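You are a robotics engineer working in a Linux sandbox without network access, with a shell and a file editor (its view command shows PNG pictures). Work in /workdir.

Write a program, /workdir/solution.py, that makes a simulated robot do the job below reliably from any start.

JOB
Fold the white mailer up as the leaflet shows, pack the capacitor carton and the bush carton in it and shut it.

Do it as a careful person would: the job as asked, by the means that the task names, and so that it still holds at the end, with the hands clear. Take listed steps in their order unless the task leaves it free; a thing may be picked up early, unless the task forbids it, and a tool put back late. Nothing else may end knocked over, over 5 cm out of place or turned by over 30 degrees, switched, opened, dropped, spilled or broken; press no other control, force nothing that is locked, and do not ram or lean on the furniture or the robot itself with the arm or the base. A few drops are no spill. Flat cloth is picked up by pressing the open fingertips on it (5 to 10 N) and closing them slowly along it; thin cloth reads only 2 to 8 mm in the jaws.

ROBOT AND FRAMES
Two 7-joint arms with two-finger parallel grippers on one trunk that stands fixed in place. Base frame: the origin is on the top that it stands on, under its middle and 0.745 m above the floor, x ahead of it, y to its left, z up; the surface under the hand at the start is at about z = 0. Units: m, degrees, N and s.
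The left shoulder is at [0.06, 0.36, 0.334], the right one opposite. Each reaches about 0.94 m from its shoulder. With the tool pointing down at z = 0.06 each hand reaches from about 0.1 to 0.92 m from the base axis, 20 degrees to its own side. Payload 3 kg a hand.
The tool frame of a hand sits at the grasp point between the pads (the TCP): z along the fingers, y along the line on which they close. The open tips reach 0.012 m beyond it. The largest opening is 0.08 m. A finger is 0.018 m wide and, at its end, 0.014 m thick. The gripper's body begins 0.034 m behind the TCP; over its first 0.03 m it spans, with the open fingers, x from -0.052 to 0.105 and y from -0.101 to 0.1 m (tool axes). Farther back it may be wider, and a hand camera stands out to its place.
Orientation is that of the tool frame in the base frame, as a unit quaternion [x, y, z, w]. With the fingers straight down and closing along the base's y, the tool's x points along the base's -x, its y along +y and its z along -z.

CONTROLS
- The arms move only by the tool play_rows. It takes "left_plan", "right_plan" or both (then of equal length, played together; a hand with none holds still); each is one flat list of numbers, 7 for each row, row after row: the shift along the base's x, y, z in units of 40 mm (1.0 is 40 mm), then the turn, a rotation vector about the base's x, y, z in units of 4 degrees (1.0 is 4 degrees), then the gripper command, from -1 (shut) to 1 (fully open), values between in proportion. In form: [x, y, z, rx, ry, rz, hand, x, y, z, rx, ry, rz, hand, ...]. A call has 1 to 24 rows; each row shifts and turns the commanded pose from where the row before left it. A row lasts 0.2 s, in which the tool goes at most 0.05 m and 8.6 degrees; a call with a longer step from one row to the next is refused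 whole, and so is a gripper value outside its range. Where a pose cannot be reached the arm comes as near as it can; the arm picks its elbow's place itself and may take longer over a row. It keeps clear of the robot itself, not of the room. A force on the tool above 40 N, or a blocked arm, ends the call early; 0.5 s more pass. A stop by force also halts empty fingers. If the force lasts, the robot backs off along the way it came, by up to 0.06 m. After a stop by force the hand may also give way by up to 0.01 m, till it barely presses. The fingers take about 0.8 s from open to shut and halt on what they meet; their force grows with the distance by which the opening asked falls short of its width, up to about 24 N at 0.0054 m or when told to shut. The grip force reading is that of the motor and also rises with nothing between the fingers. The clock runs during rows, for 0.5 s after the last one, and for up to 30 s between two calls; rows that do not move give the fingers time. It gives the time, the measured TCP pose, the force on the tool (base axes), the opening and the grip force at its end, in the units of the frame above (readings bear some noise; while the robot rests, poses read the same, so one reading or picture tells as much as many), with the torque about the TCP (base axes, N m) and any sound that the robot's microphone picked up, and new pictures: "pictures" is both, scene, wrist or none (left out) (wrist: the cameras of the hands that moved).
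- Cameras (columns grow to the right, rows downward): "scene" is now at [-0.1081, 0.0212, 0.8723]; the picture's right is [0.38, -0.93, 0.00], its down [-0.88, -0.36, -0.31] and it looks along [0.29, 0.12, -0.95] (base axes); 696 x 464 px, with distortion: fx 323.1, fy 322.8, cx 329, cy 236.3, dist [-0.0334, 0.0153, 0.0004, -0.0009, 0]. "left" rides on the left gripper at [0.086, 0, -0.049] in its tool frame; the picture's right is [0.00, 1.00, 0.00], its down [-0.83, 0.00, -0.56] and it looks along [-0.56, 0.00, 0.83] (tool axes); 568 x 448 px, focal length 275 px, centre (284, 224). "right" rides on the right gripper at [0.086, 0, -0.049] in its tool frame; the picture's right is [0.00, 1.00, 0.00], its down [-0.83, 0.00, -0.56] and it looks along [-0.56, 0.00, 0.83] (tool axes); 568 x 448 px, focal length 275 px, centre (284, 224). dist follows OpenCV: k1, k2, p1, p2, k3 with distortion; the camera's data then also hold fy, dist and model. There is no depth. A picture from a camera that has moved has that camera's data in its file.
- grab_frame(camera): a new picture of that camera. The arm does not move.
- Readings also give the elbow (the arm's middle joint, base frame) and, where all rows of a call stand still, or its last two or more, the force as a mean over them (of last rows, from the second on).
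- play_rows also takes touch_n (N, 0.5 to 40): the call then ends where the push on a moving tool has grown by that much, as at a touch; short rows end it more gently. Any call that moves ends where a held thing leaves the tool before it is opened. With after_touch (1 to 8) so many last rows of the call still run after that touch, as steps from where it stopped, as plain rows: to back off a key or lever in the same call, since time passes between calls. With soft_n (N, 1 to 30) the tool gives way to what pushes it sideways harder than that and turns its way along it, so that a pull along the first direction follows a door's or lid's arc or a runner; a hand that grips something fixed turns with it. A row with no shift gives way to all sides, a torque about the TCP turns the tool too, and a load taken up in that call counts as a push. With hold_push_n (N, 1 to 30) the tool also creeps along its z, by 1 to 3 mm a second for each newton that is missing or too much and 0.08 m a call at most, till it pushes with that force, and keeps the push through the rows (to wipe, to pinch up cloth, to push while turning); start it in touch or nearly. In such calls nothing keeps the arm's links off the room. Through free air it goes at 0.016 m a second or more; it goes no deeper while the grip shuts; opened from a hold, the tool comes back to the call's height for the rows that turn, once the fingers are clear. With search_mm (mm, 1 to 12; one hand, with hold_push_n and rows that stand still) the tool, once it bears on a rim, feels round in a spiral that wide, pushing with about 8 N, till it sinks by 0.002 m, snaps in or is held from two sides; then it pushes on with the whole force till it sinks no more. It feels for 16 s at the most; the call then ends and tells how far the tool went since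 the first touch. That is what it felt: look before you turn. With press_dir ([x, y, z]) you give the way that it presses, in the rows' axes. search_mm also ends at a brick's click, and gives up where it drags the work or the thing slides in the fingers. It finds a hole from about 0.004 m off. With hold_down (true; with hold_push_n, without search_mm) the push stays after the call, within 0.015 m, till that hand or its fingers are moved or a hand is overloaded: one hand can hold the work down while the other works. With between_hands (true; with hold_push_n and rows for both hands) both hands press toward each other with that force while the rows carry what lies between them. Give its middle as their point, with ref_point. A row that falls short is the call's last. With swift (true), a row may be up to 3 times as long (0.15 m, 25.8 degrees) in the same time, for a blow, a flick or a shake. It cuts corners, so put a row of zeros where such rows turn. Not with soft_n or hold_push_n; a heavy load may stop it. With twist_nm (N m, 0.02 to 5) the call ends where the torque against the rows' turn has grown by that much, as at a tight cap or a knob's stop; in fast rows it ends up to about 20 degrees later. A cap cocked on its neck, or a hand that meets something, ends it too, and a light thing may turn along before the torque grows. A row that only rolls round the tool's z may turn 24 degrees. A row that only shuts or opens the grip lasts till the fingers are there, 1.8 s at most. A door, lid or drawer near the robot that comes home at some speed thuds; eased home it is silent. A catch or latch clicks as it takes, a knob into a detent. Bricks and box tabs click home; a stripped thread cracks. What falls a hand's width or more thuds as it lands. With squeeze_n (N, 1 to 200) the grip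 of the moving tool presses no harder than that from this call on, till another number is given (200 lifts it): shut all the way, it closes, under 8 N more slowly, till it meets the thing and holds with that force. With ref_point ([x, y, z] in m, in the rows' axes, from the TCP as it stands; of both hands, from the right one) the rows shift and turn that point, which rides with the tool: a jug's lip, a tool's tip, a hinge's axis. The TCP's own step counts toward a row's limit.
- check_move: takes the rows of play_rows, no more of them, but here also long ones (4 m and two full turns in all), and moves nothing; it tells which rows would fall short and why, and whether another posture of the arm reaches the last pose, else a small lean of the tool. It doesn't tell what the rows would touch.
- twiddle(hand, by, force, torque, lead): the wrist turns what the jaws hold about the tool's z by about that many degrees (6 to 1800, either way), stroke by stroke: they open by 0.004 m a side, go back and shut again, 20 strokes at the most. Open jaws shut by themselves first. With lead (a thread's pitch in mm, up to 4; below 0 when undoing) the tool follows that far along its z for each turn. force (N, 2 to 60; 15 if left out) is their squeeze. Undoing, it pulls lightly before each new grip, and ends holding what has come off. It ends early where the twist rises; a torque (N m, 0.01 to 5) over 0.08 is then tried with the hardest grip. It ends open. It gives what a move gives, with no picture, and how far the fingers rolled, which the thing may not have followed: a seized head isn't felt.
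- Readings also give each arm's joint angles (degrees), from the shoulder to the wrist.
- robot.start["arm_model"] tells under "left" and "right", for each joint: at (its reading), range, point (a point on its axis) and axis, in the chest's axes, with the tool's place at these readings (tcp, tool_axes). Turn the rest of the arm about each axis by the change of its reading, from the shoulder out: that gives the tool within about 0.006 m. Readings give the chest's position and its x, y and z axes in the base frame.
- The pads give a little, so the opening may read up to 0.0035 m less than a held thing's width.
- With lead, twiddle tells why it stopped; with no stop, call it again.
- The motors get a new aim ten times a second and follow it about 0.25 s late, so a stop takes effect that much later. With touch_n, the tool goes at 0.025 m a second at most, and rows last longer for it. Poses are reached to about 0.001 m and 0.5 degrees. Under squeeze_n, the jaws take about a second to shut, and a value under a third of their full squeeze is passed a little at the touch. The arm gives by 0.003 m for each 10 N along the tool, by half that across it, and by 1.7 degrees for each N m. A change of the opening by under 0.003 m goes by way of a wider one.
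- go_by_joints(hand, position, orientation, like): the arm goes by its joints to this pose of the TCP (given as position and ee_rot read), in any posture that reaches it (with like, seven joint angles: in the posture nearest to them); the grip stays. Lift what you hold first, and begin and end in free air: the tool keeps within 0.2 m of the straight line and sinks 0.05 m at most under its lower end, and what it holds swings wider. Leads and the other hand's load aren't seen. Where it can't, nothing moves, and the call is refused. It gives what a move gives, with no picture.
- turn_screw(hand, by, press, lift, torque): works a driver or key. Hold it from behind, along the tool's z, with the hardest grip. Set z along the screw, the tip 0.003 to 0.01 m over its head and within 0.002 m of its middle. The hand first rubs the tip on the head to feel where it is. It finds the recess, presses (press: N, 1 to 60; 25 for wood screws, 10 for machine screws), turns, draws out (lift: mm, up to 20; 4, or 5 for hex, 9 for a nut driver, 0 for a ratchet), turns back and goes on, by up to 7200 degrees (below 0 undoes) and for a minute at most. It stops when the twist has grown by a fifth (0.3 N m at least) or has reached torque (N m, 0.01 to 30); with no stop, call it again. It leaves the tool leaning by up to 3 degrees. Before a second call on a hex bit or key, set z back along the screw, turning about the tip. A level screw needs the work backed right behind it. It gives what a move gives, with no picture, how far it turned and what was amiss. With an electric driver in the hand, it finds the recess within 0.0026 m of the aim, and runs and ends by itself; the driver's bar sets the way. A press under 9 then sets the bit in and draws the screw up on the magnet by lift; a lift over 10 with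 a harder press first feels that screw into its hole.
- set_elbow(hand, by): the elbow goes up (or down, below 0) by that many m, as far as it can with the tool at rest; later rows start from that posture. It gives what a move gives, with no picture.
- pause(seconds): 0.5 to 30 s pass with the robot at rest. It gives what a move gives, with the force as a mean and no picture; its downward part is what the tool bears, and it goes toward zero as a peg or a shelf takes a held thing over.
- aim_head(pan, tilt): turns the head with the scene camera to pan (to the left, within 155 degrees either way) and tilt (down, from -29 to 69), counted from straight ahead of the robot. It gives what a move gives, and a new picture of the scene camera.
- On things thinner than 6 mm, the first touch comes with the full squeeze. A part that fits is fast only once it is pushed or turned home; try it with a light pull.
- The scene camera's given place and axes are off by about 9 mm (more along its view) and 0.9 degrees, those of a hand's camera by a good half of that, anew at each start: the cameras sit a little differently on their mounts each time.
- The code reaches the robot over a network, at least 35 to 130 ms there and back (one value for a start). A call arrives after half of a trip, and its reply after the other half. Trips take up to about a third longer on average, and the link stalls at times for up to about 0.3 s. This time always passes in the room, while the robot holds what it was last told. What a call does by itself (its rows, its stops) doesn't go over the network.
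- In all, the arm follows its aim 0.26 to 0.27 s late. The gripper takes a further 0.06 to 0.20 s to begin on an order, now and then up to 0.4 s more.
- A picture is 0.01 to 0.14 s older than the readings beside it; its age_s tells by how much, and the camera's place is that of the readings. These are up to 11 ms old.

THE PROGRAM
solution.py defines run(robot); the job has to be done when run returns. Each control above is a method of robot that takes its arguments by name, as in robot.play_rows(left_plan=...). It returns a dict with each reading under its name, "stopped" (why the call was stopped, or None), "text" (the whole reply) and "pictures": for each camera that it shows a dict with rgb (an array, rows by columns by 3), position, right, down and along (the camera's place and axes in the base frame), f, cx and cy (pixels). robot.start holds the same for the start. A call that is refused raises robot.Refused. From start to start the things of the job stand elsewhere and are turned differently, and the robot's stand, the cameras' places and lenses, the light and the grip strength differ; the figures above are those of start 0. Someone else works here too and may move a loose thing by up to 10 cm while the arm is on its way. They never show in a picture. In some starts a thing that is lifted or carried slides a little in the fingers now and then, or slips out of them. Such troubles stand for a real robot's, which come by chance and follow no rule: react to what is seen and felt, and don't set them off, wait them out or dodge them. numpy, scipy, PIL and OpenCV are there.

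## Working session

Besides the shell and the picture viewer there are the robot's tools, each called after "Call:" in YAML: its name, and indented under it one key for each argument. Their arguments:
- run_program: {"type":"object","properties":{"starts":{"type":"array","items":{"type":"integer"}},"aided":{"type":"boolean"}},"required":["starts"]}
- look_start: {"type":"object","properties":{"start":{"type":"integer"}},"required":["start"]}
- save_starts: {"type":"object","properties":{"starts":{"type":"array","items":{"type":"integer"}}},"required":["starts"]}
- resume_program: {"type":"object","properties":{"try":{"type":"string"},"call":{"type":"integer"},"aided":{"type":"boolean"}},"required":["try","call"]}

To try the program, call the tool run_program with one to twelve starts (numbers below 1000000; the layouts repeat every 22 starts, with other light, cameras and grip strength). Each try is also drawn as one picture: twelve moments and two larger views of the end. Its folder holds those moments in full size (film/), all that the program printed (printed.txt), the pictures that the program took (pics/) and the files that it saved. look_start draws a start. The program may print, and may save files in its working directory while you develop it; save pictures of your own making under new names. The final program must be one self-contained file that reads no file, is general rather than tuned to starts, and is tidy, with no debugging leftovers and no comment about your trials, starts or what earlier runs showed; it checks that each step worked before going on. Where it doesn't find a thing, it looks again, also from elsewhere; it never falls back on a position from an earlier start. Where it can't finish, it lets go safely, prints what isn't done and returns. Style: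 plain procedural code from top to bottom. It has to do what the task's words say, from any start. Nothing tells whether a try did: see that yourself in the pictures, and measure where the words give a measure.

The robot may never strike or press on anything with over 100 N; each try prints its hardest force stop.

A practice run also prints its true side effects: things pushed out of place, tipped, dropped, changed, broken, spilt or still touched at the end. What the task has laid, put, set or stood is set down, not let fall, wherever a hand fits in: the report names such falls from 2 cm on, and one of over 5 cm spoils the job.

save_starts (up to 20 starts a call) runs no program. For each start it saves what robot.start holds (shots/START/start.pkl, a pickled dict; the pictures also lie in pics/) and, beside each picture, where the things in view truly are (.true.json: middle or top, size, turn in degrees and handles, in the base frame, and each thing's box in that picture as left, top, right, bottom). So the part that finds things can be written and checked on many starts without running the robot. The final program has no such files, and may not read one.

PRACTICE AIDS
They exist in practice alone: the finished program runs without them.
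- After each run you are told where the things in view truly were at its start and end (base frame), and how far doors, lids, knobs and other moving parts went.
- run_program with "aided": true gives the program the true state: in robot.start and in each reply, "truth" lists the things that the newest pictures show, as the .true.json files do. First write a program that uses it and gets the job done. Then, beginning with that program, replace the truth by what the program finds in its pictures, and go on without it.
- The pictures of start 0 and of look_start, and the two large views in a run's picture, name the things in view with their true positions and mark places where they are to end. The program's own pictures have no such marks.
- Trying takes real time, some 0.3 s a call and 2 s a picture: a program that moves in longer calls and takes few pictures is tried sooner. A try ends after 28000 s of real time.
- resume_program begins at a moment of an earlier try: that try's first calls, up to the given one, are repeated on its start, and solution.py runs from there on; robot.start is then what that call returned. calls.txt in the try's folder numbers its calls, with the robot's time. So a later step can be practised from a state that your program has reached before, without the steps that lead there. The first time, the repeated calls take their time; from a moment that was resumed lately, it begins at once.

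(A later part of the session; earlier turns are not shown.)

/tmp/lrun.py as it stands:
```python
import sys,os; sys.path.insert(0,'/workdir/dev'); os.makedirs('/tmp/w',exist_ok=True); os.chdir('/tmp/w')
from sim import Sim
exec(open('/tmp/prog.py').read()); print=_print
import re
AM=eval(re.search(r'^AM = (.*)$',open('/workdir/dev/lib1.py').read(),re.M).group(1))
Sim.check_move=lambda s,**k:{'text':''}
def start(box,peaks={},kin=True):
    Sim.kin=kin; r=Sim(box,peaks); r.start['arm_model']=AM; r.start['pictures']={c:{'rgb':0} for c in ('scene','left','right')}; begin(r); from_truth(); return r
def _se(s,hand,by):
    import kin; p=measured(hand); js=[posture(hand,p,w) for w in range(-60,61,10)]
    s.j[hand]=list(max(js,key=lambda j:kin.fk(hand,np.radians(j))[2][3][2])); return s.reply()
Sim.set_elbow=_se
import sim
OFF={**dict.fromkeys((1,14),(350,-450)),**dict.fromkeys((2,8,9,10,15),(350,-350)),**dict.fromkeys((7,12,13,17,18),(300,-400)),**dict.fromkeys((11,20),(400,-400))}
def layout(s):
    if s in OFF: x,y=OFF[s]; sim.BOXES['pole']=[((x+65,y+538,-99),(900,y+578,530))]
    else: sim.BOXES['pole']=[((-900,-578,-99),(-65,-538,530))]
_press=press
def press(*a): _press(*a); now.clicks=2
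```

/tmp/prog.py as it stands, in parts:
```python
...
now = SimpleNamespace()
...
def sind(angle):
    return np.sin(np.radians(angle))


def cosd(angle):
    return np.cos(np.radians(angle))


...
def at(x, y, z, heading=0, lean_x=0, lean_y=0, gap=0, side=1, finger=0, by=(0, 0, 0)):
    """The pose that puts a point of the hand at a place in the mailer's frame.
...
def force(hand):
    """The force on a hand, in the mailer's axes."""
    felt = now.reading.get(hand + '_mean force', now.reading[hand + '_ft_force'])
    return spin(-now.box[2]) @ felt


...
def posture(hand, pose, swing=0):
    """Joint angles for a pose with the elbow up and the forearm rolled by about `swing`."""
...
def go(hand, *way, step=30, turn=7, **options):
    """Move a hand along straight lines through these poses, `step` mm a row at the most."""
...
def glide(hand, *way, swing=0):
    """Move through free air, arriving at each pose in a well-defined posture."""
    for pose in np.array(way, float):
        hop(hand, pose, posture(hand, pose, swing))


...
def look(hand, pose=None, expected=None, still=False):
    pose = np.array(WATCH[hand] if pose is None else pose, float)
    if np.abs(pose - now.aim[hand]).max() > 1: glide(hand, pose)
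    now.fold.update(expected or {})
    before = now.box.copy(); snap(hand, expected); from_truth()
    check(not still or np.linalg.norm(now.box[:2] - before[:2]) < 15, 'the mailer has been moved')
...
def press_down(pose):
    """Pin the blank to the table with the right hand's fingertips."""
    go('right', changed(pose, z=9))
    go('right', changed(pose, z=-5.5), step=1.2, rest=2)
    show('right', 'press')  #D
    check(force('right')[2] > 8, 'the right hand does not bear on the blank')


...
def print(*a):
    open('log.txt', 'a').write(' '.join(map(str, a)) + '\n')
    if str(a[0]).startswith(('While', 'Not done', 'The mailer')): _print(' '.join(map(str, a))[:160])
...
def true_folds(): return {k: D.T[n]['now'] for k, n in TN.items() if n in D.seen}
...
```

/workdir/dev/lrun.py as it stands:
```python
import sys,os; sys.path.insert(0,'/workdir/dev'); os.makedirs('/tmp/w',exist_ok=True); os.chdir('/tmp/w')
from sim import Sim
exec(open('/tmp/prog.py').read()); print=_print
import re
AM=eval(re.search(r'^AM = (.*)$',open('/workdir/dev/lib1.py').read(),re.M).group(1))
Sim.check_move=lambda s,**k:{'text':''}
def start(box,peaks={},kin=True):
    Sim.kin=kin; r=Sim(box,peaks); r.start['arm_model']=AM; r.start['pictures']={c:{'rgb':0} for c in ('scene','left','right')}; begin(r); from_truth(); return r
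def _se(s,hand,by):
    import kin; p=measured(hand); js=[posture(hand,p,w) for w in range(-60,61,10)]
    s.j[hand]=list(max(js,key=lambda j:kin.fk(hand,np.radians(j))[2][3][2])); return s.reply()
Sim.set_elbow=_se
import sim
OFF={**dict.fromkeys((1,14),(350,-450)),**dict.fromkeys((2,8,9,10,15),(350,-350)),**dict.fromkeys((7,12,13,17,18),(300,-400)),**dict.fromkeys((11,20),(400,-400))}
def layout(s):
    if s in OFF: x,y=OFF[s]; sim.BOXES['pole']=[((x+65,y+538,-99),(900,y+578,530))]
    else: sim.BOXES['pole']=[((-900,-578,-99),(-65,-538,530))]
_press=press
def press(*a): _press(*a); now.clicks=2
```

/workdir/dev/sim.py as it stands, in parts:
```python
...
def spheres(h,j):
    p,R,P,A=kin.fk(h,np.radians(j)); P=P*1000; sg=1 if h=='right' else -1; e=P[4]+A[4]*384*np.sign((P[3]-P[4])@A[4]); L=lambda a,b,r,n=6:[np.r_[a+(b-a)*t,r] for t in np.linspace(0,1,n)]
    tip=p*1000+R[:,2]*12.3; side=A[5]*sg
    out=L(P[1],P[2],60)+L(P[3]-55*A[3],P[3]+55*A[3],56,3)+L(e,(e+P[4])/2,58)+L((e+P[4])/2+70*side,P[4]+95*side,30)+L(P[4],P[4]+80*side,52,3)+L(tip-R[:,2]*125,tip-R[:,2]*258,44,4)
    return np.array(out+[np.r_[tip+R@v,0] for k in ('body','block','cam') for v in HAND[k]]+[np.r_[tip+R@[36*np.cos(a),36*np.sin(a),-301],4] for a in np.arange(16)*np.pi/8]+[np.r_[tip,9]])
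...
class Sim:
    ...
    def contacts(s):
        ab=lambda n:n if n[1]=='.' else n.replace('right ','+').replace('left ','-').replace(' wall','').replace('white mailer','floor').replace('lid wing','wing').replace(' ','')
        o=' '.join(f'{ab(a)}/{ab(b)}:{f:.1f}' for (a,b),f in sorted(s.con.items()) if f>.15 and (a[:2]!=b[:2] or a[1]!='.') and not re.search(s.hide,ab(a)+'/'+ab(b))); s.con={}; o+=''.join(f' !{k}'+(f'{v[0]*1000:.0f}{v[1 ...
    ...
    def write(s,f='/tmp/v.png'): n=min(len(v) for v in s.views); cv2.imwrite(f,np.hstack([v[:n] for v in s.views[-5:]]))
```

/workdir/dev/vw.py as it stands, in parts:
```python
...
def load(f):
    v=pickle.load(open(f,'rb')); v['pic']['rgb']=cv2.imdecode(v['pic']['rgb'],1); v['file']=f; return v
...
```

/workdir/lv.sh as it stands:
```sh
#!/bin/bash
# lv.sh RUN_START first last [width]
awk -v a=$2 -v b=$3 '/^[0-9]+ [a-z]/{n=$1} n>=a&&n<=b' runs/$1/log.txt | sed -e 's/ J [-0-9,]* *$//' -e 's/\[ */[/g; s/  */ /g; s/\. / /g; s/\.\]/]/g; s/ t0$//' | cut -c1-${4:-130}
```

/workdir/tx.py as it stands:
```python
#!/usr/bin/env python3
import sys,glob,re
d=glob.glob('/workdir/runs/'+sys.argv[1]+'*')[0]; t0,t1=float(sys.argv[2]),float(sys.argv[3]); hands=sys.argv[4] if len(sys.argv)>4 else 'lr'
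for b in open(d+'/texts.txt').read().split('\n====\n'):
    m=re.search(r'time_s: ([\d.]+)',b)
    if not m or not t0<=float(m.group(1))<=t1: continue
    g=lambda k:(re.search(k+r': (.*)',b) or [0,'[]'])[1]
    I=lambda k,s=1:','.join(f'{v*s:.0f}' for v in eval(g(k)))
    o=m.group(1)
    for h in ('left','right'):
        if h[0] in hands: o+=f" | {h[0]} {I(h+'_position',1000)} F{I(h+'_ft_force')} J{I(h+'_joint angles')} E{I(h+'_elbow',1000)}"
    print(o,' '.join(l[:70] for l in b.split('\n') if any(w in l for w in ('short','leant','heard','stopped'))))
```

```bash
cd /workdir && cat > /tmp/w2.py <<'E'
exec(open('/tmp/lrun.py').read())
layout(7)
def on_wing(angle, heading, lean_x, lean_y, y=125.5, depth=14, off=0, extra=0):
    radius = 133 + (125.5 - y) * .35 + extra
    return at(-52.5 - radius * cosd(angle), y, 1.5 + radius * sind(angle), heading, lean_x, lean_y, 80, finger=-1, by=(0, off, -depth))
def trial(a,P,verbose=False):
    mu,soft,ex,ey,w0=a
    r=start((294,-114,0),kin=False,peaks={'back wall':39,'front wall':135,'right lid wing':w0/.56+10}); now.latched=set()
    for i in range(r.m.ngeom):
        if '.tip' in r.m.geom(i).name: r.m.geom_friction[i,0]=mu
    ix={j.name:i for i,j in enumerate(r.J)}
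    r.My[ix['right lid wing']]*=soft
    global show
    show=lambda *a:0
    glide('right', at(28, -124, 90, -160, gap=80), swing=-60); go('right',at(28, -124, 14, -160, gap=80))
    press_down(at(28, -124, 0, -160, -3.8, -1.4, 80)); look('left'); now.box=now.box+[ex,ey,0]
    glide('left', at(-104, 106, 150, 15, gap=80)); r.hide='R.tip|ear/.outer'; r.contacts(); out=[]
    for pose in P():
        go('left',pose,step=12); f=true_folds()
        out.append(f"{f['back']:.0f}/{f['wing',1]:.0f}/{np.linalg.norm(force('left')):.0f}")
    c=[x for x in r.contacts().split() if not re.search(r':[0-2]\.\d$',x) and '~' not in x]
    return f'{a} '+' '.join(out[1:])+' '+' '.join(c)
CASES=[(1,1,0,0,0),(1,.7,0,0,0),(1,.8,0,2.5,0),(1,.8,0,-2,0),(.6,.8,0,2,0),(1.4,.8,0,0,0),(1.4,.9,-2,2,0),(1.2,.8,2,0,0),(1,.8,0,0,28),(.5,1,-2,2,0)]
def old():
    return [on_wing(14, 12, -4, 18.5, depth=-30, off=15),on_wing(14, 12, -4, 18.5, depth=18, off=10),on_wing(14, 16, -4, 18.5, depth=18, off=1), on_wing(23, 20, -4, 19, depth=15),
       on_wing(32, 25, -4.5, 19, depth=12), on_wing(34, 45, -5, 19), on_wing(36, 68, -5, 19),on_wing(40, 68, -6, 19, 105),*[on_wing(*row) for row in np.vstack([
        np.linspace([40, 68, -6, 20, 105, 14], [75, 85, -6, 20, 108, 18], 5),np.linspace([79, 86, -4, 20, 109, 19], [92, 90, 2, 20, 114, 22], 3)])]]
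exec(open('/tmp/w2p.py').read())
from multiprocessing import Pool
for n in sys.argv[1:]:
    print(n); print('\n'.join(Pool(2).starmap(trial,[(c,eval(n)) for c in CASES])))
E
cat > /tmp/w2p.py <<'E'
def a():
    return old()[:7]+[on_wing(*row) for row in np.vstack([np.linspace([42, 75, -6, 20, 122, 14], [75, 85, -6, 20, 120, 18], 5),np.linspace([79, 86, -4, 20, 118, 19], [92, 90, 2, 20, 114, 22], 3)])]
E
python3 /tmp/w2.py old a
```

```text
old
(1, 1, 0, 0, 0) 13/0/0 13/-0/1 21/2/1 28/4/1 28/6/4 30/8/6 33/9/6 33/9/6 42/8/4 51/6/3 60/5/2 70/4/1 75/4/1 81/9/4 84/36/4 L.tip-/+wing:9.3 !gap-8L.bodyR.bulge !Lpost:11
(1, 0.7, 0, 0, 0) 13/0/0 13/-0/1 21/3/1 27/6/1 28/9/4 28/16/5 21/63/1 21/63/1 29/64/2 36/64/2 45/64/2 54/64/2 58/65/2 63/64/2 68/65/1 L.tip-/+wing:4.1 !gap-8L.bodyR.bulge !Lpost:11
(1, 0.8, 0, 2.5, 0) 13/0/0 13/0/0 20/2/0 27/5/1 27/8/5 26/16/7 19/63/2 19/63/2 27/64/1 35/64/2 43/64/2 52/64/2 56/64/2 61/64/1 26/32/0 L.tip-/+wing:5.8 !gap-6L.bodyR.bulge
(1, 0.8, 0, -2, 0) 13/0/0 13/-0/4 21/3/3 28/5/1 29/8/3 30/9/4 34/10/5 34/10/5 43/8/4 52/7/3 61/6/2 71/4/1 75/4/1 81/10/4 83/42/3 L.tip-/+wing:7.4 !Lpost:10 !gap-9L.bodyR.bulge
(0.6, 0.8, 0, 2, 0) 14/0/0 14/0/0 20/2/0 26/5/1 27/8/6 30/9/3 35/8/2 35/8/2 43/7/2 52/6/2 61/6/1 70/6/1 74/6/1 81/10/3 81/39/2 L.tip-/+wing:4.8 !gap-6L.bodyR.bulge
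(1.4, 0.8, 0, 0, 0) 13/0/0 13/-0/2 21/3/1 28/5/1 28/8/4 29/11/6 21/62/2 21/62/1 29/63/2 36/63/3 45/64/2 54/64/2 58/64/2 63/63/2 69/62/2 L.tip-/+wing:5.7 !gap-7L.bodyR.bulge !Lpost:11
(1.4, 0.9, -2, 2, 0) 13/0/0 13/0/0 20/2/0 27/4/1 27/6/4 28/9/6 20/62/2 20/62/2 27/63/3 34/64/2 42/64/2 50/64/2 54/64/2 59/64/2 62/63/1 L.tip-/+wing:7.4 !gap-5L.bodyR.bulge !Lpost:12
(1.2, 0.8, 2, 0, 0) 13/0/0 13/-0/2 21/3/2 28/6/1 28/9/5 28/19/5 22/63/2 22/63/1 29/63/2 37/63/2 46/64/2 55/64/2 59/64/2 65/63/2 71/62/2 L.tip-/+wing:4.5 !gap-9L.bodyR.bulge
(1, 0.8, 0, 0, 28) 13/28/0 13/28/0 13/28/0 16/33/0 16/39/1 17/43/1 15/70/1 15/71/1 23/71/2 31/72/1 13/36/0 13/36/0 13/36/0 13/36/0 13/36/0 !gap-8L.bodyR.bulge !Lpost:11
(0.5, 1, -2, 2, 0) 13/0/0 13/0/0 20/2/0 26/4/1 27/5/4 30/6/3 35/6/2 35/6/2 43/6/2 52/5/2 61/5/1 70/5/1 73/5/1 79/8/3 83/32/3 L.tip-/+wing:3.7 !gap-5L.bodyR.bulge !Lpost:12
a
(1, 1, 0, 0, 0) 13/0/0 13/-0/1 21/2/1 28/4/1 28/6/4 30/8/6 35/9/5 43/9/4 51/9/3 60/8/2 70/6/2 74/5/2 80/10/3 82/38/4 L.tip-/+wing:5.2 !gap-8L.bodyR.bulge !Lpost:11
(1, 0.7, 0, 0, 0) 13/0/0 13/-0/1 21/3/1 27/6/1 28/9/4 28/16/5 28/33/4 35/36/3 41/39/2 49/41/2 57/43/2 60/48/2 66/53/2 72/58/2 L.tip-/+wing:4.1 !gap-8L.bodyR.bulge !Lpost:11
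(1, 0.8, 0, 2.5, 0) 13/0/0 13/0/0 20/2/0 27/5/1 27/8/5 26/16/7 26/33/5 34/36/3 41/38/2 48/40/2 56/42/2 59/47/2 65/51/2 71/56/2 L.tip-/+wing:5.8 !gap-6L.bodyR.bulge
(1, 0.8, 0, -2, 0) 13/0/0 13/-0/4 21/3/3 28/5/1 29/8/3 30/9/4 30/29/3 36/34/2 43/37/3 50/39/2 58/41/2 61/47/3 67/52/3 73/57/3 L.tip-/+wing:4.5 !Lpost:10 !gap-9L.bodyR.bulge
(0.6, 0.8, 0, 2, 0) 14/0/0 14/0/0 20/2/0 26/5/1 27/8/6 30/9/3 36/9/2 43/9/2 52/9/2 60/9/2 69/9/1 73/8/1 80/11/3 81/39/2 L.tip-/+wing:4.8 !gap-6L.bodyR.bulge
(1.4, 0.8, 0, 0, 0) 13/0/0 13/-0/2 21/3/1 28/5/1 28/8/4 29/11/6 29/32/4 34/35/4 38/38/3 43/40/2 50/42/3 52/47/2 57/52/2 62/57/2 L.tip-/+wing:4.7 !gap-7L.bodyR.bulge !Lpost:11
(1.4, 0.9, -2, 2, 0) 13/0/0 13/0/0 20/2/0 27/4/1 27/6/4 28/9/6 27/29/6 30/33/5 33/36/3 38/39/2 44/41/2 47/46/2 51/51/2 57/56/2 L.tip-/+wing:6.1 !gap-5L.bodyR.bulge !Lpost:12
(1.2, 0.8, 2, 0, 0) 13/0/0 13/-0/2 21/3/2 28/6/1 28/9/5 28/19/5 29/34/3 34/36/4 41/39/3 49/41/2 57/43/2 60/48/3 66/53/3 72/57/3 L.tip-/+wing:4.5 !gap-9L.bodyR.bulge
(1, 0.8, 0, 0, 28) 13/28/0 13/28/0 13/28/0 16/33/0 16/39/1 17/43/1 21/49/1 10/30/0 10/30/0 10/30/0 10/30/0 10/30/0 10/30/0 10/30/0 !gap-8L.bodyR.bulge !Lpost:11
(0.5, 1, -2, 2, 0) 13/0/0 13/0/0 20/2/0 26/4/1 27/5/4 30/6/3 36/6/2 43/6/2 52/6/2 60/6/2 69/6/1 73/6/1 79/9/2 81/34/3 L.tip-/+wing:3.7 !gap-5L.bodyR.bulge !Lpost:12
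```

```bash
cd /workdir && sed -i "s/glide('right', at(28, -124, 90, -160, gap=80), swing=-60); go('right',at(28, -124, 14, -160, gap=80))/glide('right', at(28, -124, 90, -160, gap=80), at(10, -126, 14, -160, gap=80), swing=-60)/; s/ and '~' not in x\]/ and x[0]!='!']/" /tmp/w2.py && cat > /tmp/w2p.py <<'E'
def W(angle, heading, lean_x, y=125.5, radius=134, depth=18, off=0):
    return at(-52.5 - radius * cosd(angle), y, 1.5 + radius * sind(angle), heading, lean_x, 19, 80, finger=-1, by=(0, off, -depth))
def b():
    return [W(14,12,-4,depth=-30,off=15),W(14,12,-4,off=10),W(14,16,-4,off=1),W(23,22,-4,125),W(32,32,-4.5,124.5),W(40,46,-5,124),W(48,62,-5,124),W(56,75,-6,122,135),W(64,80,-6,114,137),W(72,84,-6,108,139),W(79,86,-4,109,139,19),W(86,88,-1,111,138,20),W(92,90,2,114,137,22)]
def c():
    return [W(14,12,-4,depth=-30,off=15),W(14,12,-4,off=10),W(14,16,-4,off=1),W(23,22,-4,125),W(32,34,-4.5,125,135),W(39,50,-5,125,136),W(46,68,-5,125,138),W(52,75,-6,112,142),W(60,80,-6,104,144),W(70,84,-6,104,142),W(79,86,-4,106,140,19),W(86,88,-1,109,138,20),W(92,90,2,114,137,22)]
E
python3 /tmp/w2.py b c
```

```text
b
(1, 1, 0, 0, 0) 12/0/0 12/-0/3 19/2/7 24/9/9 26/21/8 29/24/6 35/33/4 40/51/2 47/62/3 54/62/2 62/59/2 68/58/2 L.tip-/+wing:7.8
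(1, 0.7, 0, 0, 0) 12/0/0 12/-0/3 19/4/7 21/17/7 26/24/5 33/27/4 39/36/2 44/52/2 51/62/2 58/63/2 65/63/1 69/62/1 L.tip-/+wing:6.8
(1, 0.8, 0, 2.5, 0) 12/0/0 12/0/0 19/2/4 24/7/7 27/18/7 33/22/5 40/32/3 44/49/2 51/59/2 58/59/2 65/59/2 70/58/2 L.tip-/+wing:6.3
(1, 0.8, 0, -2, 0) 12/0/0 12/-0/6 19/2/10 19/23/7 25/27/6 32/31/4 39/38/3 44/54/2 51/65/2 58/65/2 65/64/2 70/63/2 L.tip-/+wing:9.2
(0.6, 0.8, 0, 2, 0) 12/0/0 12/0/0 19/2/4 25/7/5 30/16/4 36/20/3 42/29/2 46/47/2 52/57/2 60/57/2 66/57/1 72/57/1 L.tip-/+wing:4.9
(1.4, 0.8, 0, 0, 0) 12/0/0 12/-0/3 19/3/7 22/15/8 25/23/7 27/27/5 31/35/3 36/52/2 43/63/2 50/63/2 57/63/2 61/62/2 L.tip-/+wing:7.4
(1.4, 0.9, -2, 2, 0) 12/0/0 12/0/0 19/2/4 25/6/7 29/10/8 30/17/6 32/28/4 36/48/2 43/59/2 49/59/2 54/56/2 58/53/2 L.tip-/+wing:6.2
(1.2, 0.8, 2, 0, 0) 12/0/0 12/-0/4 19/3/8 20/20/8 23/27/7 26/31/5 33/38/3 38/53/2 45/64/2 53/64/2 60/63/2 65/63/2 L.tip-/+wing:8.0
(1, 0.8, 0, 0, 28) 12/28/0 12/28/0 12/28/0 18/32/1 23/37/2 25/46/1 11/30/0 11/30/0 12/30/0 12/30/0 12/30/0 12/30/0 
(0.5, 1, -2, 2, 0) 12/0/0 12/0/0 19/2/3 26/5/4 32/7/3 39/9/3 48/8/2 58/5/1 67/4/1 74/4/1 81/4/1 87/4/1 L.tip-/+wing:3.6
cmultiprocessing.pool.RemoteTraceback: 
"""
Traceback (most recent call last):
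  File "/tmp/w2.py", line 18, in trial
    for pose in P():
                ~^^
TypeError: 'tuple' object is not callable
"""

The above exception was the direct cause of the following exception:

Traceback (most recent call last):
  File "/tmp/w2.py", line 31, in <module>
    print(n); print('\n'.join(Pool(2).starmap(trial,[(c,eval(n)) for c in CASES])))
                              ~~~~~~~~~~~~~~~^^^^^^^^^^^^^^^^^^^^^^^^^^^^^^^^^^^^
TypeError: 'tuple' object is not callable
```

```bash
cd /workdir && sed -i "s/\[(c,eval(n)) for c in CASES\]/[(cc,eval(n)) for cc in CASES]/; s/return f'{a} '+' '.join(out\[1:\])+' '+' '.join(c)/return f'{a} '.replace(', ',',')+' '.join(out[2:])+' '+' '.join(x for x in c if 'tip-' not in x)/" /tmp/w2.py && cat > /tmp/w2p.py <<'E'
CASES=[(1,1,0,1.5,0),(1,.75,0,1.5,0),(1.2,.8,1,.3,0),(1.2,.8,-1.5,2.7,0),(.6,.8,-1.5,2.7,0),(1.5,.8,0,1.5,0)]
def W(angle, heading, lean_x, y=125.5, radius=134, depth=17, off=0):
    return at(-52.5 - radius * cosd(angle), y, 1.5 + radius * sind(angle), heading, lean_x, 19, 80, finger=-1, by=(0, off, -depth))
S=lambda y:[W(13,12,-4,depth=-30,off=15),W(13,12,-4,off=10),W(13,16,-4,y)]
def c():
    return S(124.5)+[W(23,22,-4,124.5,134.5),W(32,34,-4.5,124.5,135),W(39,50,-5,124.5,136),W(46,68,-5,124.5,137),W(52,72,-6,122,139),W(58,76,-6,112,141),W(66,82,-6,104,142),W(79,86,-4,106,140,19),W(86,88,-1,109,138,20),W(92,90,2,114,137,22)]
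def d():
    return S(124.5)+[W(23,20,-4,124.5,134.5),W(32,26,-4.5,124.5,135),W(40,34,-5,124.5,136),W(47,46,-5,124.5,137),W(50,68,-6,124.5,139),W(54,72,-6,104,145),W(66,82,-6,104,142),W(79,86,-4,106,140,19),W(86,88,-1,109,138,20),W(92,90,2,114,137,22)]
E
python3 /tmp/w2.py c d
```

```text
c
(1,1,0,1.5,0) 12/-0/2 20/2/3 27/5/4 32/7/3 38/9/3 42/10/4 52/6/3 61/3/2 75/3/1 82/3/2 88/4/2 
(1,0.75,0,1.5,0) 12/-0/2 20/3/3 26/7/3 31/9/3 36/13/2 39/25/2 39/50/2 45/65/2 57/67/2 62/66/1 27/35/0 
(1.2,0.8,1,0.3,0) 12/-1/5 20/3/5 25/8/6 29/18/4 34/22/3 38/31/2 38/53/2 45/68/2 57/69/2 63/68/2 28/36/0 
(1.2,0.8,-1.5,2.7,0) 12/0/0 20/2/0 27/5/1 32/7/1 38/9/1 42/10/3 39/46/2 45/62/2 57/65/2 63/64/2 68/61/1 
(0.6,0.8,-1.5,2.7,0) 12/0/0 20/2/0 27/5/1 32/7/1 37/9/1 42/10/2 51/6/2 61/4/1 74/4/1 81/4/1 87/4/1 
(1.5,0.8,0,1.5,0) 12/-0/2 20/3/3 27/6/3 32/9/3 37/12/2 39/23/2 39/49/2 45/65/2 57/67/2 63/65/2 68/62/2 
d
(1,1,0,1.5,0) 12/-0/2 20/2/3 27/5/3 33/7/3 39/8/2 41/9/1 47/8/3 61/6/2 74/4/1 82/4/2 88/5/2 
(1,0.75,0,1.5,0) 12/-0/2 20/3/3 26/6/3 32/9/3 38/13/2 40/13/1 33/59/2 46/65/2 57/67/2 63/66/1 28/35/0 
(1.2,0.8,1,0.3,0) 12/-1/5 20/3/5 26/8/5 31/14/4 36/19/2 38/19/2 33/62/2 45/68/3 57/69/2 63/67/2 68/64/1 
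(1.2,0.8,-1.5,2.7,0) 12/0/0 20/2/0 27/5/1 33/7/1 38/9/1 41/9/1 33/58/2 44/64/2 56/66/2 62/65/2 27/33/0 
(0.6,0.8,-1.5,2.7,0) 12/0/0 20/2/0 26/5/1 32/7/1 38/9/1 40/10/1 46/8/2 60/7/2 74/5/1 81/5/1 87/6/1 
(1.5,0.8,0,1.5,0) 12/-0/2 20/3/3 27/6/3 33/8/2 38/10/2 41/10/1 33/59/2 46/64/2 57/66/2 63/65/2 68/62/2 
```

```bash
cd /workdir && sed -i "s/ and x\[0\]!='!'\]/ and (x[0]!='!' or x[1]=='L')]/" /tmp/w2.py; cat > /tmp/w2p.py <<'E'
CASES=[(1,1,0,1.5,0),(1,.65,0,1.5,0),(1.2,.8,1.5,0,0),(1.2,.8,-1.5,2.7,0),(.6,.8,-1.5,2.7,0),(1.5,.8,0,1.5,0),(1,.8,0,1.5,28),(.4,1,0,1.5,0)]
def W(angle, heading, lean_x, y=100, depth=16, off=0, ly=19):
    radius = 151.5 - (y - 77) * .35 + off
    return at(-52.5 - radius * cosd(angle), y, 1.5 + radius * sind(angle), heading, lean_x, ly, 80, finger=-1, by=(9, 0, -depth))
def e(o=-.5):
    return [W(13,30,-4,depth=-30,off=10),W(13,30,-4,off=8),W(13,30,-4,off=o)]+[W(a,h,-4,off=o) for a,h in ((20,36),(28,45),(36,55),(45,65),(55,72),(65,78))]+[W(75,84,-4,108,18),W(85,88,-1,117,20),W(92,90,2,123,22)]
E
python3 /tmp/w2.py e
```

```text
e
(1,1,0,1.5,0) 12/0/4 18/0/5 25/1/6 31/3/7 37/4/8 40/4/3 49/4/2 61/4/2 73/4/2 81/4/2 !Lpost:-6
(1,0.65,0,1.5,0) 12/0/4 18/0/5 24/2/6 30/4/7 37/6/7 42/7/4 50/7/2 63/4/1 75/4/2 82/6/2 !Lpost:-6
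(1.2,0.8,1.5,0,0) 12/0/7 18/0/8 24/1/9 30/3/10 31/5/7 36/5/4 44/5/2 56/6/2 67/5/2 75/5/2 !Lpost:0
(1.2,0.8,-1.5,2.7,0) 12/0/0 18/0/1 25/1/3 31/3/4 38/4/5 47/5/5 58/5/3 70/3/2 80/4/1 87/5/2 !Lpost:-11
(0.6,0.8,-1.5,2.7,0) 12/0/0 18/0/1 25/1/2 31/3/3 39/4/3 49/4/2 59/4/1 70/3/1 80/4/1 87/5/1 !Lpost:-12
(1.5,0.8,0,1.5,0) 12/0/4 18/0/5 25/2/6 31/3/7 37/5/8 38/5/3 47/5/2 57/5/2 69/4/2 77/5/2 !Lpost:-5
(1,0.8,0,1.5,28) 12/28/0 15/28/0 22/29/0 28/31/2 35/37/7 39/41/5 43/41/4 53/35/2 63/38/1 68/43/1 !Lpost:-6
(0.4,1,0,1.5,0) 12/0/3 19/0/3 26/1/3 33/2/2 40/3/2 50/3/1 61/3/1 71/3/1 81/3/1 88/3/1 !Lpost:-6
```

```bash
cd /workdir && python3 - <<'E'
s=open('/tmp/w2.py').read()
s=s.replace("""{f['back']:.0f}/{f['wing',1]:.0f}/{np.linalg.norm(force('left')):.0f}")""","""{f['back']:.0f}{f['lid']:+.0f}/{f['wing',1]:.0f}/{np.linalg.norm(force('left')):.0f}")
        if a==CASES[0]: X=sim.spheres('left',r.j['left']); D_=np.hypot(X[:,0],X[:,1])-X[:,3]-22; print(f'{D_.min():.0f}#{D_.argmin()},j6={r.j["left"][5]:.0f}',end=' ',flush=True)""")
open('/tmp/w2.py','w').write(s)
E
cat >> /tmp/w2p.py <<'E'
def f():
    return [W(13,26,-2,depth=-30,off=8),W(13,26,-2,off=7),W(13,26,-2,off=0)]+[W(a,h,l,off=o) for a,h,l,o in ((20,30,-3,.7),(28,36,-4,1.5),(36,46,-5,2.2),(45,60,-5,2.5),(55,72,-5,2.5),(65,78,-5,1))]+[W(75,84,-5,108,18),W(85,88,-1,117,20),W(92,90,2,123,22)]
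E
python3 /tmp/w2.py f; sed -i 's/^def f():/C0=CASES\ndef f():/' /tmp/w2p.py; echo 'if sys.argv[1]=="old": CASES=CASES[:1]' >> /tmp/w2p.py; python3 /tmp/w2.py old
```

```text
f
-1#23,j6=-15 -20#23,j6=-22 -23#23,j6=-22 -26#23,j6=-19 -32#23,j6=-16 -37#23,j6=-13 -28#23,j6=-9 -12#23,j6=-5 10#23,j6=-2 40#23,j6=1 88#23,j6=7 120#23,j6=11 (1,1,0,1.5,0) 12-1/0/3 18+0/0/3 25+3/1/3 32+5/2/2 39+7/3/3 49+8/3/4 60+8/3/2 71+7/3/1 81+7/3/1 88+6/3/2 !Lpost:-40
(1,0.65,0,1.5,0) 12-1/0/3 18+0/0/3 25+3/1/3 32+5/3/2 39+7/5/3 49+8/5/4 59+8/5/2 70+7/3/1 81+7/4/1 88+6/5/2 !Lpost:-40
(1.2,0.8,1.5,0,0) 12-1/0/6 18+0/0/6 25+3/1/6 31+6/2/6 38+9/4/6 48+10/5/5 59+10/5/3 71+7/3/2 81+7/3/2 89+6/4/2 !Lpost:-42
(1.2,0.8,-1.5,2.7,0) 12-1/0/0 18+0/0/0 24+2/1/1 31+4/2/1 38+7/4/2 48+8/4/4 58+9/5/3 70+7/3/2 80+7/4/1 87+6/5/2 !Lpost:-39
(0.6,0.8,-1.5,2.7,0) 12-1/0/0 18+0/0/0 24+2/1/1 31+4/2/1 39+7/4/2 49+7/4/2 59+7/4/2 70+7/3/1 80+6/4/1 87+6/4/1 !Lpost:-38
(1.5,0.8,0,1.5,0) 12-1/0/3 18+0/0/3 25+3/1/2 32+5/2/2 39+7/4/2 49+8/4/4 58+9/5/4 70+7/3/2 81+7/4/2 88+6/4/2 !Lpost:-43
(1,0.8,0,1.5,28) 12-1/28/0 15-1/28/0 21+1/29/0 27+3/32/1 34+8/35/6 37+21/42/6 37+39/42/4 44+45/35/1 54+43/39/1 59+42/43/1 !Lpost:-41
(0.4,1,0,1.5,0) 12-1/0/2 19+0/0/2 25+2/1/2 32+5/2/1 40+7/3/2 50+7/3/2 60+7/3/1 71+7/3/1 81+6/3/1 88+6/3/1 !Lpost:-41
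old
39#51,j6=-19 37#9,j6=-26 40#45,j6=-24 50#45,j6=-21 50#23,j6=-17 53#23,j6=-17 46#36,j6=-18 37#23,j6=-14 38#37,j6=-16 52#37,j6=-13 70#37,j6=-10 89#37,j6=-7 111#37,j6=-4 124#37,j6=-1 146#37,j6=4 165#28,j6=8 (1,1,0,1.5,0) 12-1/-0/1 20+1/2/1 27+3/4/1 28+4/6/5 29+5/9/7 33+7/9/6 33+7/9/6 42+9/7/5 51+9/6/3 60+9/5/2 69+9/5/2 75+7/4/1 81+7/4/2 88+6/4/2 !Lpost:12
```

```bash
cd /workdir && cat > /tmp/w3.py <<'E'
exec(open('/tmp/lrun.py').read())
r=start((294,-114,0)); exec(open('/tmp/w2p.py').read())
def cl(j): X=sim.spheres('left',j); D_=np.hypot(X[:,0],X[:,1])-X[:,3]-22; return f'{D_.min():.0f}#{D_.argmin()} j4,6={j[3]:.0f},{j[5]:.0f}'
for y,lx in ((100,-3),(108,-3),(108,0)):
  for sw in (-30,-15,0,15):
    print(y,lx,sw,' | '.join(cl(posture('left',W(a,h,lx,y),sw)) for a,h in ((13,22),(28,32),(36,44),(45,58),(55,70))))
import re
for b in open('/workdir/runs/127_start4/texts.txt').read().split('\n====\n'):
    if 'out of reach' in b and 'CHECK' not in b:
        j=eval(re.search(r'left_joint angles: (.*)',b).group(1)); print(j,re.search(r'left_position: (.*)',b).group(1),cl(j))
E
python3 /tmp/w3.py x; ./tx.py 127_start4 86 125 l; ./tx.py 127_start4 185 205 l
```

```text
100 -3 -30 28#9 j4,6=159,-21 | 37#36 j4,6=161,-15 | 35#36 j4,6=161,-12 | 43#36 j4,6=162,-8 | 63#37 j4,6=162,-5
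100 -3 -15 26#23 j4,6=160,-21 | 33#23 j4,6=162,-15 | 35#36 j4,6=162,-12 | 43#36 j4,6=163,-9 | 60#23 j4,6=163,-5
100 -3 0 13#23 j4,6=160,-21 | 14#23 j4,6=162,-15 | 19#23 j4,6=163,-12 | 27#23 j4,6=164,-9 | 38#23 j4,6=164,-5
100 -3 15 -0#23 j4,6=160,-21 | -5#23 j4,6=162,-15 | -3#23 j4,6=163,-12 | 5#23 j4,6=163,-9 | 17#23 j4,6=163,-5
108 -3 -30 31#9 j4,6=161,-22 | 44#36 j4,6=162,-16 | 41#36 j4,6=163,-13 | 47#36 j4,6=163,-9 | 65#37 j4,6=163,-6
108 -3 -15 33#23 j4,6=161,-22 | 39#23 j4,6=163,-16 | 41#36 j4,6=164,-13 | 47#36 j4,6=164,-9 | 65#37 j4,6=164,-6
108 -3 0 21#23 j4,6=161,-22 | 22#23 j4,6=163,-16 | 26#23 j4,6=164,-13 | 34#23 j4,6=165,-9 | 44#23 j4,6=165,-6
108 -3 15 8#23 j4,6=161,-22 | 3#23 j4,6=163,-16 | 5#23 j4,6=164,-13 | 12#23 j4,6=164,-9 | 23#23 j4,6=165,-6
108 0 -30 38#45 j4,6=160,-22 | 47#36 j4,6=161,-15 | 44#36 j4,6=162,-12 | 50#36 j4,6=163,-8 | 69#36 j4,6=163,-4
108 0 -15 38#23 j4,6=161,-22 | 45#23 j4,6=162,-15 | 44#36 j4,6=163,-12 | 50#36 j4,6=164,-8 | 68#23 j4,6=164,-4
108 0 0 24#23 j4,6=161,-21 | 26#23 j4,6=163,-15 | 30#23 j4,6=164,-12 | 37#23 j4,6=164,-8 | 46#23 j4,6=164,-4
108 0 15 10#23 j4,6=161,-21 | 6#23 j4,6=163,-15 | 8#23 j4,6=163,-12 | 15#23 j4,6=164,-8 | 26#23 j4,6=164,-4
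[78.0, 33.6, 0.1, 143.7, -11.5, -32.5, -179.0] [0.1335, -0.168, 0.0536] -18#23 j4,6=144,-32
[76.3, 35.2, 1.4, 142.0, -15.1, -32.3, -180.1] [0.125, -0.1735, 0.0464] -16#23 j4,6=142,-32
86.9 | l 333,188,342 F-0,-0,0 J34,-42,-2,155,-1,67,-64 E-65,446,624 
88.3 | l 235,115,342 F1,-1,1 J54,-47,0,158,0,69,-51 E-47,504,608 
89.8 | l 274,16,262 F0,-0,0 J56,-19,2,150,1,49,-40 E42,379,661 
91.3 | l 314,-82,182 F0,0,0 J55,7,5,135,-1,39,-29 E120,258,638 
92.7 | l 314,-82,182 F0,0,-0 J53,7,7,135,-1,39,-52 E121,258,642 
94.0 | l 314,-82,182 F-0,-0,-0 J52,7,8,135,-2,39,-74 E125,260,638 
95.3 | l 314,-82,182 F-0,-0,0 J55,7,5,135,-1,38,-97 E123,259,638 
96.7 | l 314,-82,182 F1,0,-0 J53,7,7,135,-1,38,-119 E125,260,640 
98.1 | l 293,39,182 F-1,0,1 J54,-10,0,156,0,34,-106 E75,342,658 
99.6 | l 293,-7,162 F0,0,1 J54,-1,3,149,0,32,-90 E98,298,652 
100.7 | l 293,-53,142 F0,1,1 J56,7,4,142,-2,31,-73 E122,258,640 
105.2 | l 147,-38,105 F0,0,-0 J68,16,2,134,22,61,20 E120,203,616 
106.9 | l 145,-38,22 F0,0,-1 J67,28,4,132,24,51,17 E141,154,573 
108.9 | l 144,-38,16 F-1,0,4 J67,29,4,132,24,50,16 E144,151,569 
110.5 | l 145,-38,16 F1,1,4 J67,29,4,132,24,50,16 E144,151,569 
111.2 | l 145,-38,16 F0,0,4 J67,29,4,132,24,51,16 E144,151,569 
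112.6 | l 147,-67,16 F0,-1,0 J69,32,3,126,24,53,18 E142,137,557 
114.2 | l 160,-53,16 F0,0,0 J69,32,2,126,15,56,12 E141,135,561 
115.8 | l 177,-42,16 F-0,0,1 J70,32,1,125,6,58,5 E138,138,555 
117.4 | l 195,-34,16 F-0,1,-0 J71,32,1,125,-3,58,-2 E133,134,556 
118.9 | l 214,-33,16 F0,1,0 J74,32,-2,125,-11,57,-9 E127,131,555 
120.5 | l 214,-33,16 F-1,0,0 J74,32,-2,125,-11,57,-9 E127,131,555 
121.7 | l 213,-32,24 F-0,-0,0 J74,31,-1,125,-11,58,-9 E127,138,560 
122.9 | l 213,-33,91 F-0,0,0 J73,22,-1,127,-11,65,-10 E118,176,594 
124.1 | l 213,-33,91 F-1,-1,-0 J73,22,-1,127,-11,65,-10 E118,176,594 
185.4 | l 304,-75,84 F0,-1,-0 J14,25,41,141,-6,14,-124 E230,262,596 
186.7 | l 326,-55,75 F-1,-0,-0 J28,22,26,138,16,24,-116 E206,238,599 
188.1 | l 347,-35,67 F1,1,-0 J46,22,5,133,27,34,-99 E188,217,595 
189.0 | l 347,-34,31 F0,-0,-1 J45,27,6,132,28,30,-101 E209,200,574 
191.4 | l 295,-39,53 F4,0,3 J36,27,14,130,32,48,-120 E223,219,578 
193.4 | l 259,-43,43 F2,0,4 J34,30,18,130,35,51,-138 E231,209,570 
```

```bash
cd /workdir && sed -i "s|d=glob.glob('/workdir/runs/'+sys.argv\[1\]+'\*')\[0\]|d=sorted(glob.glob('/workdir/runs/'+sys.argv[1]+'*'))[0]|" tx.py; ./tx.py 127_start4 96 124 l; echo; ./tx.py 127_start4 188 200 l; grep CHECK runs/127_start4/texts.txt | sed -n '8,14p' | cut -c1-300; ./lv.sh 124_start4 3 3 | head -20
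```

```text
96.8 | l 134,-168,54 F-0,0,0 J78,34,0,144,-12,-32,-179 E109,121,553 left hand out of reach, approached as far as the arm can: row 4 (row 4
98.2 | l 134,-168,54 F-1,-0,-1 J78,34,0,144,-12,-32,-179 E109,121,553 
99.3 | l 133,-168,62 F-0,-1,-1 J78,32,0,144,-12,-32,-179 E111,127,559 
100.1 | l 134,-168,90 F0,0,0 J77,27,1,146,-13,-28,-178 E107,148,578 
101.3 | l 134,-168,90 F-0,-0,0 J77,27,1,146,-13,-28,-178 E108,149,581 
102.8 | l 153,-141,104 F0,-0,0 J62,19,14,149,-11,-14,-151 E127,193,605 
104.1 | l 172,-113,117 F0,0,0 J55,12,21,150,2,1,-130 E117,229,625 
105.5 | l 192,-86,130 F-0,-0,0 J63,6,11,150,5,16,-100 E99,249,636 
107.1 | l 212,-59,142 F-0,-1,0 J64,3,6,148,-1,29,-64 E99,269,646 
109.0 | l 212,-59,142 F-0,0,-0 J64,3,6,148,-1,29,-64 E96,265,647 
110.6 | l 248,-41,125 F0,0,-0 J62,6,3,149,-2,26,-34 E105,260,640 
112.0 | l 284,-23,107 F0,0,-1 J62,8,-2,149,-4,22,-4 E122,251,634 
113.5 | l 321,-5,90 F-0,-0,-0 J60,12,-5,148,-5,18,27 E140,238,628 
115.0 | l 357,14,72 F1,-0,-0 J57,16,-7,147,-4,15,55 E160,227,614 
116.0 | l 356,13,20 F-0,0,0 J56,25,-6,144,-3,8,55 E184,190,584 
117.6 | l 357,13,14 F0,1,0 J56,26,-6,144,-3,7,55 E186,189,581 
118.8 | l 364,-5,13 F-0,-0,0 J55,28,-5,140,-4,9,52 E191,183,574 stopped in row 3 (left hand): the force on the tool passed its limit a
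120.5 | l 364,-5,13 F-0,-0,-1 J55,28,-5,141,-4,9,52 E191,183,574 
122.2 | l 365,-4,87 F-0,-0,1 J56,15,-5,144,-5,19,52 E155,231,622 
123.2 | l 365,-4,87 F0,-0,-0 J56,15,-5,144,-5,19,52 E155,231,622 

188.1 | l 113,-178,105 F-0,0,-0 J57,26,21,145,-14,-22,-191 E149,169,584 
190.6 | l 112,-181,22 F0,0,0 J73,40,4,138,-21,-32,-183 E131,105,521 
192.4 | l 112,-181,20 F0,-0,-1 J74,40,4,138,-20,-32,-183 E131,105,523 
194.2 | l 112,-181,20 F1,0,1 J73,40,4,138,-21,-32,-183 E133,102,522 
196.0 | l 112,-181,20 F-0,-0,-0 J73,40,4,138,-21,-32,-183 E133,102,522 
197.5 | l 112,-181,85 F-0,0,0 J70,29,7,143,-26,-26,-178 E130,146,571 
198.7 | l 112,-181,85 F0,-0,-0 J69,29,7,142,-26,-26,-178 E130,146,571 
CHECK [119. 197.  32. -36.   0.  -0.  64.] every row is in reach
CHECK [ 192.  -25.   -5. -270.    0.  -35.   41.] left hand would fall short: row 9, 10, 11, 12, 13, 14, 15, 16 (row 9: joint 5, 6 at its end (1 is at the shoulder); short by 0.019 m and 14.0 degrees; another posture of the arm reaches the last pose)
CHECK [ 171.  -28.   -5. -256.    8.  -34.   41.] left hand would fall short: row 9, 10, 11, 12, 13, 14, 15 (row 9: joint 5, 6 at its end (1 is at the shoulder); short by 0.019 m and 14.0 degrees; another posture of the arm reaches the last pose)
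CHECK [ 151.  -35.   -5. -242.   16.  -31.   41.] left hand would fall short: row 9, 10, 11, 12, 13, 14 (row 9: joint 5, 6 at its end (1 is at the shoulder); short by 0.019 m and 14.0 degrees; another posture of the arm reaches the last pose)
CHECK [ 134.  -47.   -5. -228.   23.  -26.   41.] left hand would fall short: row 9, 10, 11, 12, 13 (row 9: joint 5, 6 at its end (1 is at the shoulder); short by 0.019 m and 14.0 degrees; another posture of the arm reaches the last pose)
CHECK [ 120.  -63.   -5. -214.   29.  -20.   41.] left hand would fall short: row 9, 10, 11, 12 (row 9: joint 5, 6 at its end (1 is at the shoulder); short by 0.019 m and 14.0 degrees; another posture of the arm reaches the last pose)
CHECK [ 103.  -82.   -5. -200.   33.  -12.   41.] left hand would fall short: row 9, 10, 11 (row 9: joint 5, 6 at its end (1 is at the shoulder); short by 0.019 m and 14.0 degrees; another posture of the arm reaches the last pose)
3 placing the blank t 85.9 box [132 -86.1 181.4]
 v18l m0.84 e[0.4 -0.2 0.4] p0
 slot (1, 1) 6 14 [132.4 -86.2 181.4]
 v19l m0.88 e[-0.9 -3.1 0.3] p0
 !! ["left hand out of reach, approached as far as the arm can: row 4 (row 4: the arm would meet the robot's body; short by 0.014 
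 v20l m0.84 e[0.5 -0.4 0.3] p3
 slot None 0 14 [132.5 -86.4 181.3]
 v21l m0.84 e[1.3 0.3 -0 ] p33
 slot (-1, -1) 12 12 [112.3 -118.7 153 ]
 v22l m0.86 e[1.2 1.7 -0 ] p1
 slot l 1,-87,10 F -0,-0,-0 w0 @111,-119,153
While placing the blank: the fingertips missed the slots
 TROUBLE l 1,-87,10 F -0,-0,-0 w0 @111,-119,153
 TROUBLE r -492,112,450 F 0,-0,0 w80 @111,-119,153
3 placing the blank t 147.0 box [112.2 -117.3 153 ]
 v23l m0.83 e[0.9 -0.1 -0 ] p2
 slot (-1, -1) 12 12 [111.9 -119.1 153 ]
 v24l m0.89 e[1.2 1.6 -0 ] p1
 slot l 0,-86,9 F -0,-0,-0 w0 @111,-119,153
While placing the blank: the fingertips missed the slots
```

```bash
cd /workdir && ./tx.py 127_start4 160 168 l; ./tx.py 124_start4 112 124 l; grep -A9 "^def nudge" runs/124_start4/solution.py | tail -7; ls runs/127_start4/film; python3 - <<'E'
import pickle
d=pickle.load(open('/workdir/runs/127_start4/v019.pkl','rb'))
for k,t in d['truth'].items():
    if 'now' not in t: print(k,{a:b for a,b in t.items() if a in('centre','size','yaw')})
E
```

```text
160.4 | l 324,-22,90 F-1,1,0 J59,14,-3,145,-4,20,24 E141,235,623 
161.9 | l 361,-7,72 F-0,0,-1 J59,18,-7,143,-3,17,52 E158,218,610 
162.9 | l 361,-8,20 F-0,-0,-0 J58,27,-6,141,-2,10,52 E182,181,577 
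164.5 | l 362,-8,14 F1,1,0 J58,28,-6,141,-2,9,52 E186,181,575 
165.8 | l 370,-43,13 F-0,-1,1 J56,30,-4,135,-5,12,47 E192,170,566 stopped in row 4 (left hand): the force on the tool passed its limit a
167.5 | l 370,-43,13 F0,-0,-0 J56,30,-4,135,-5,12,47 E192,170,566 
113.0 | l 321,-5,90 F1,0,1 J62,12,-7,148,-4,19,26 E136,235,628 
114.4 | l 357,13,72 F-0,-0,-0 J58,16,-8,146,-4,16,56 E156,228,616 
115.4 | l 357,12,20 F0,0,0 J57,25,-6,144,-3,9,55 E183,192,585 
117.1 | l 357,13,14 F1,-0,0 J57,26,-6,144,-3,8,55 E184,187,580 
120.1 | l 369,-155,13 F-1,-0,1 J53,39,5,116,-12,22,30 E212,144,529 
121.2 | l 368,-155,22 F0,-1,0 J53,38,5,116,-12,22,30 E206,150,534 
122.4 | l 369,-154,92 F-0,-0,-0 J51,29,8,119,-10,29,28 E193,177,571 
124.0 | l 369,-154,92 F-0,-0,-1 J51,29,8,119,-10,29,28 E193,177,571 
    edge = partial(at, -228, -94 * way, lean_x=4)
    heading = wrap(now.box[2] - 130, 180) + 130
    glide('left', changed(edge(60), heading=heading))
    go('left', changed(edge(7), heading=heading))
    go('left', changed(edge(.8), heading=heading), step=1.5)
    carry(now.box - [0, 0, 40 * way], 'left', holding=False)

00_0s.png
01_13s.png
02_24s.png
03_47s.png
04_65s.png
05_83s.png
06_101s.png
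07_121s.png
08_143s.png
09_179s.png
10_212s.png
11_243s.png
white mailer {'centre': [0.132, -0.086, 0.002], 'size': [0.176, 0.105, 0.003], 'yaw': -89.0}
capacitor carton {'centre': [0.114, 0.194, 0.009], 'size': [0.062, 0.04, 0.018], 'yaw': -36.0}
inside {'size': [0.132, 0.078], 'yaw': -89.0}
bush carton {'centre': [0.235, 0.175, 0.009], 'size': [0.055, 0.036, 0.017], 'yaw': -48.0}
mailer leaflet {'centre': [0.519, -0.132, 0.133], 'size': [0.42, 0.193, 0.265], 'yaw': -108.0}
yellow t-shirt {'centre': [0.311, 0.308, 0.032]}
green shorts {'centre': [0.601, 0.264, 0.031]}
switch base leaflet {'centre': [0.579, 0.662, 0.468], 'size': [0.42, 0.193, 0.265], 'yaw': -90.0}
```

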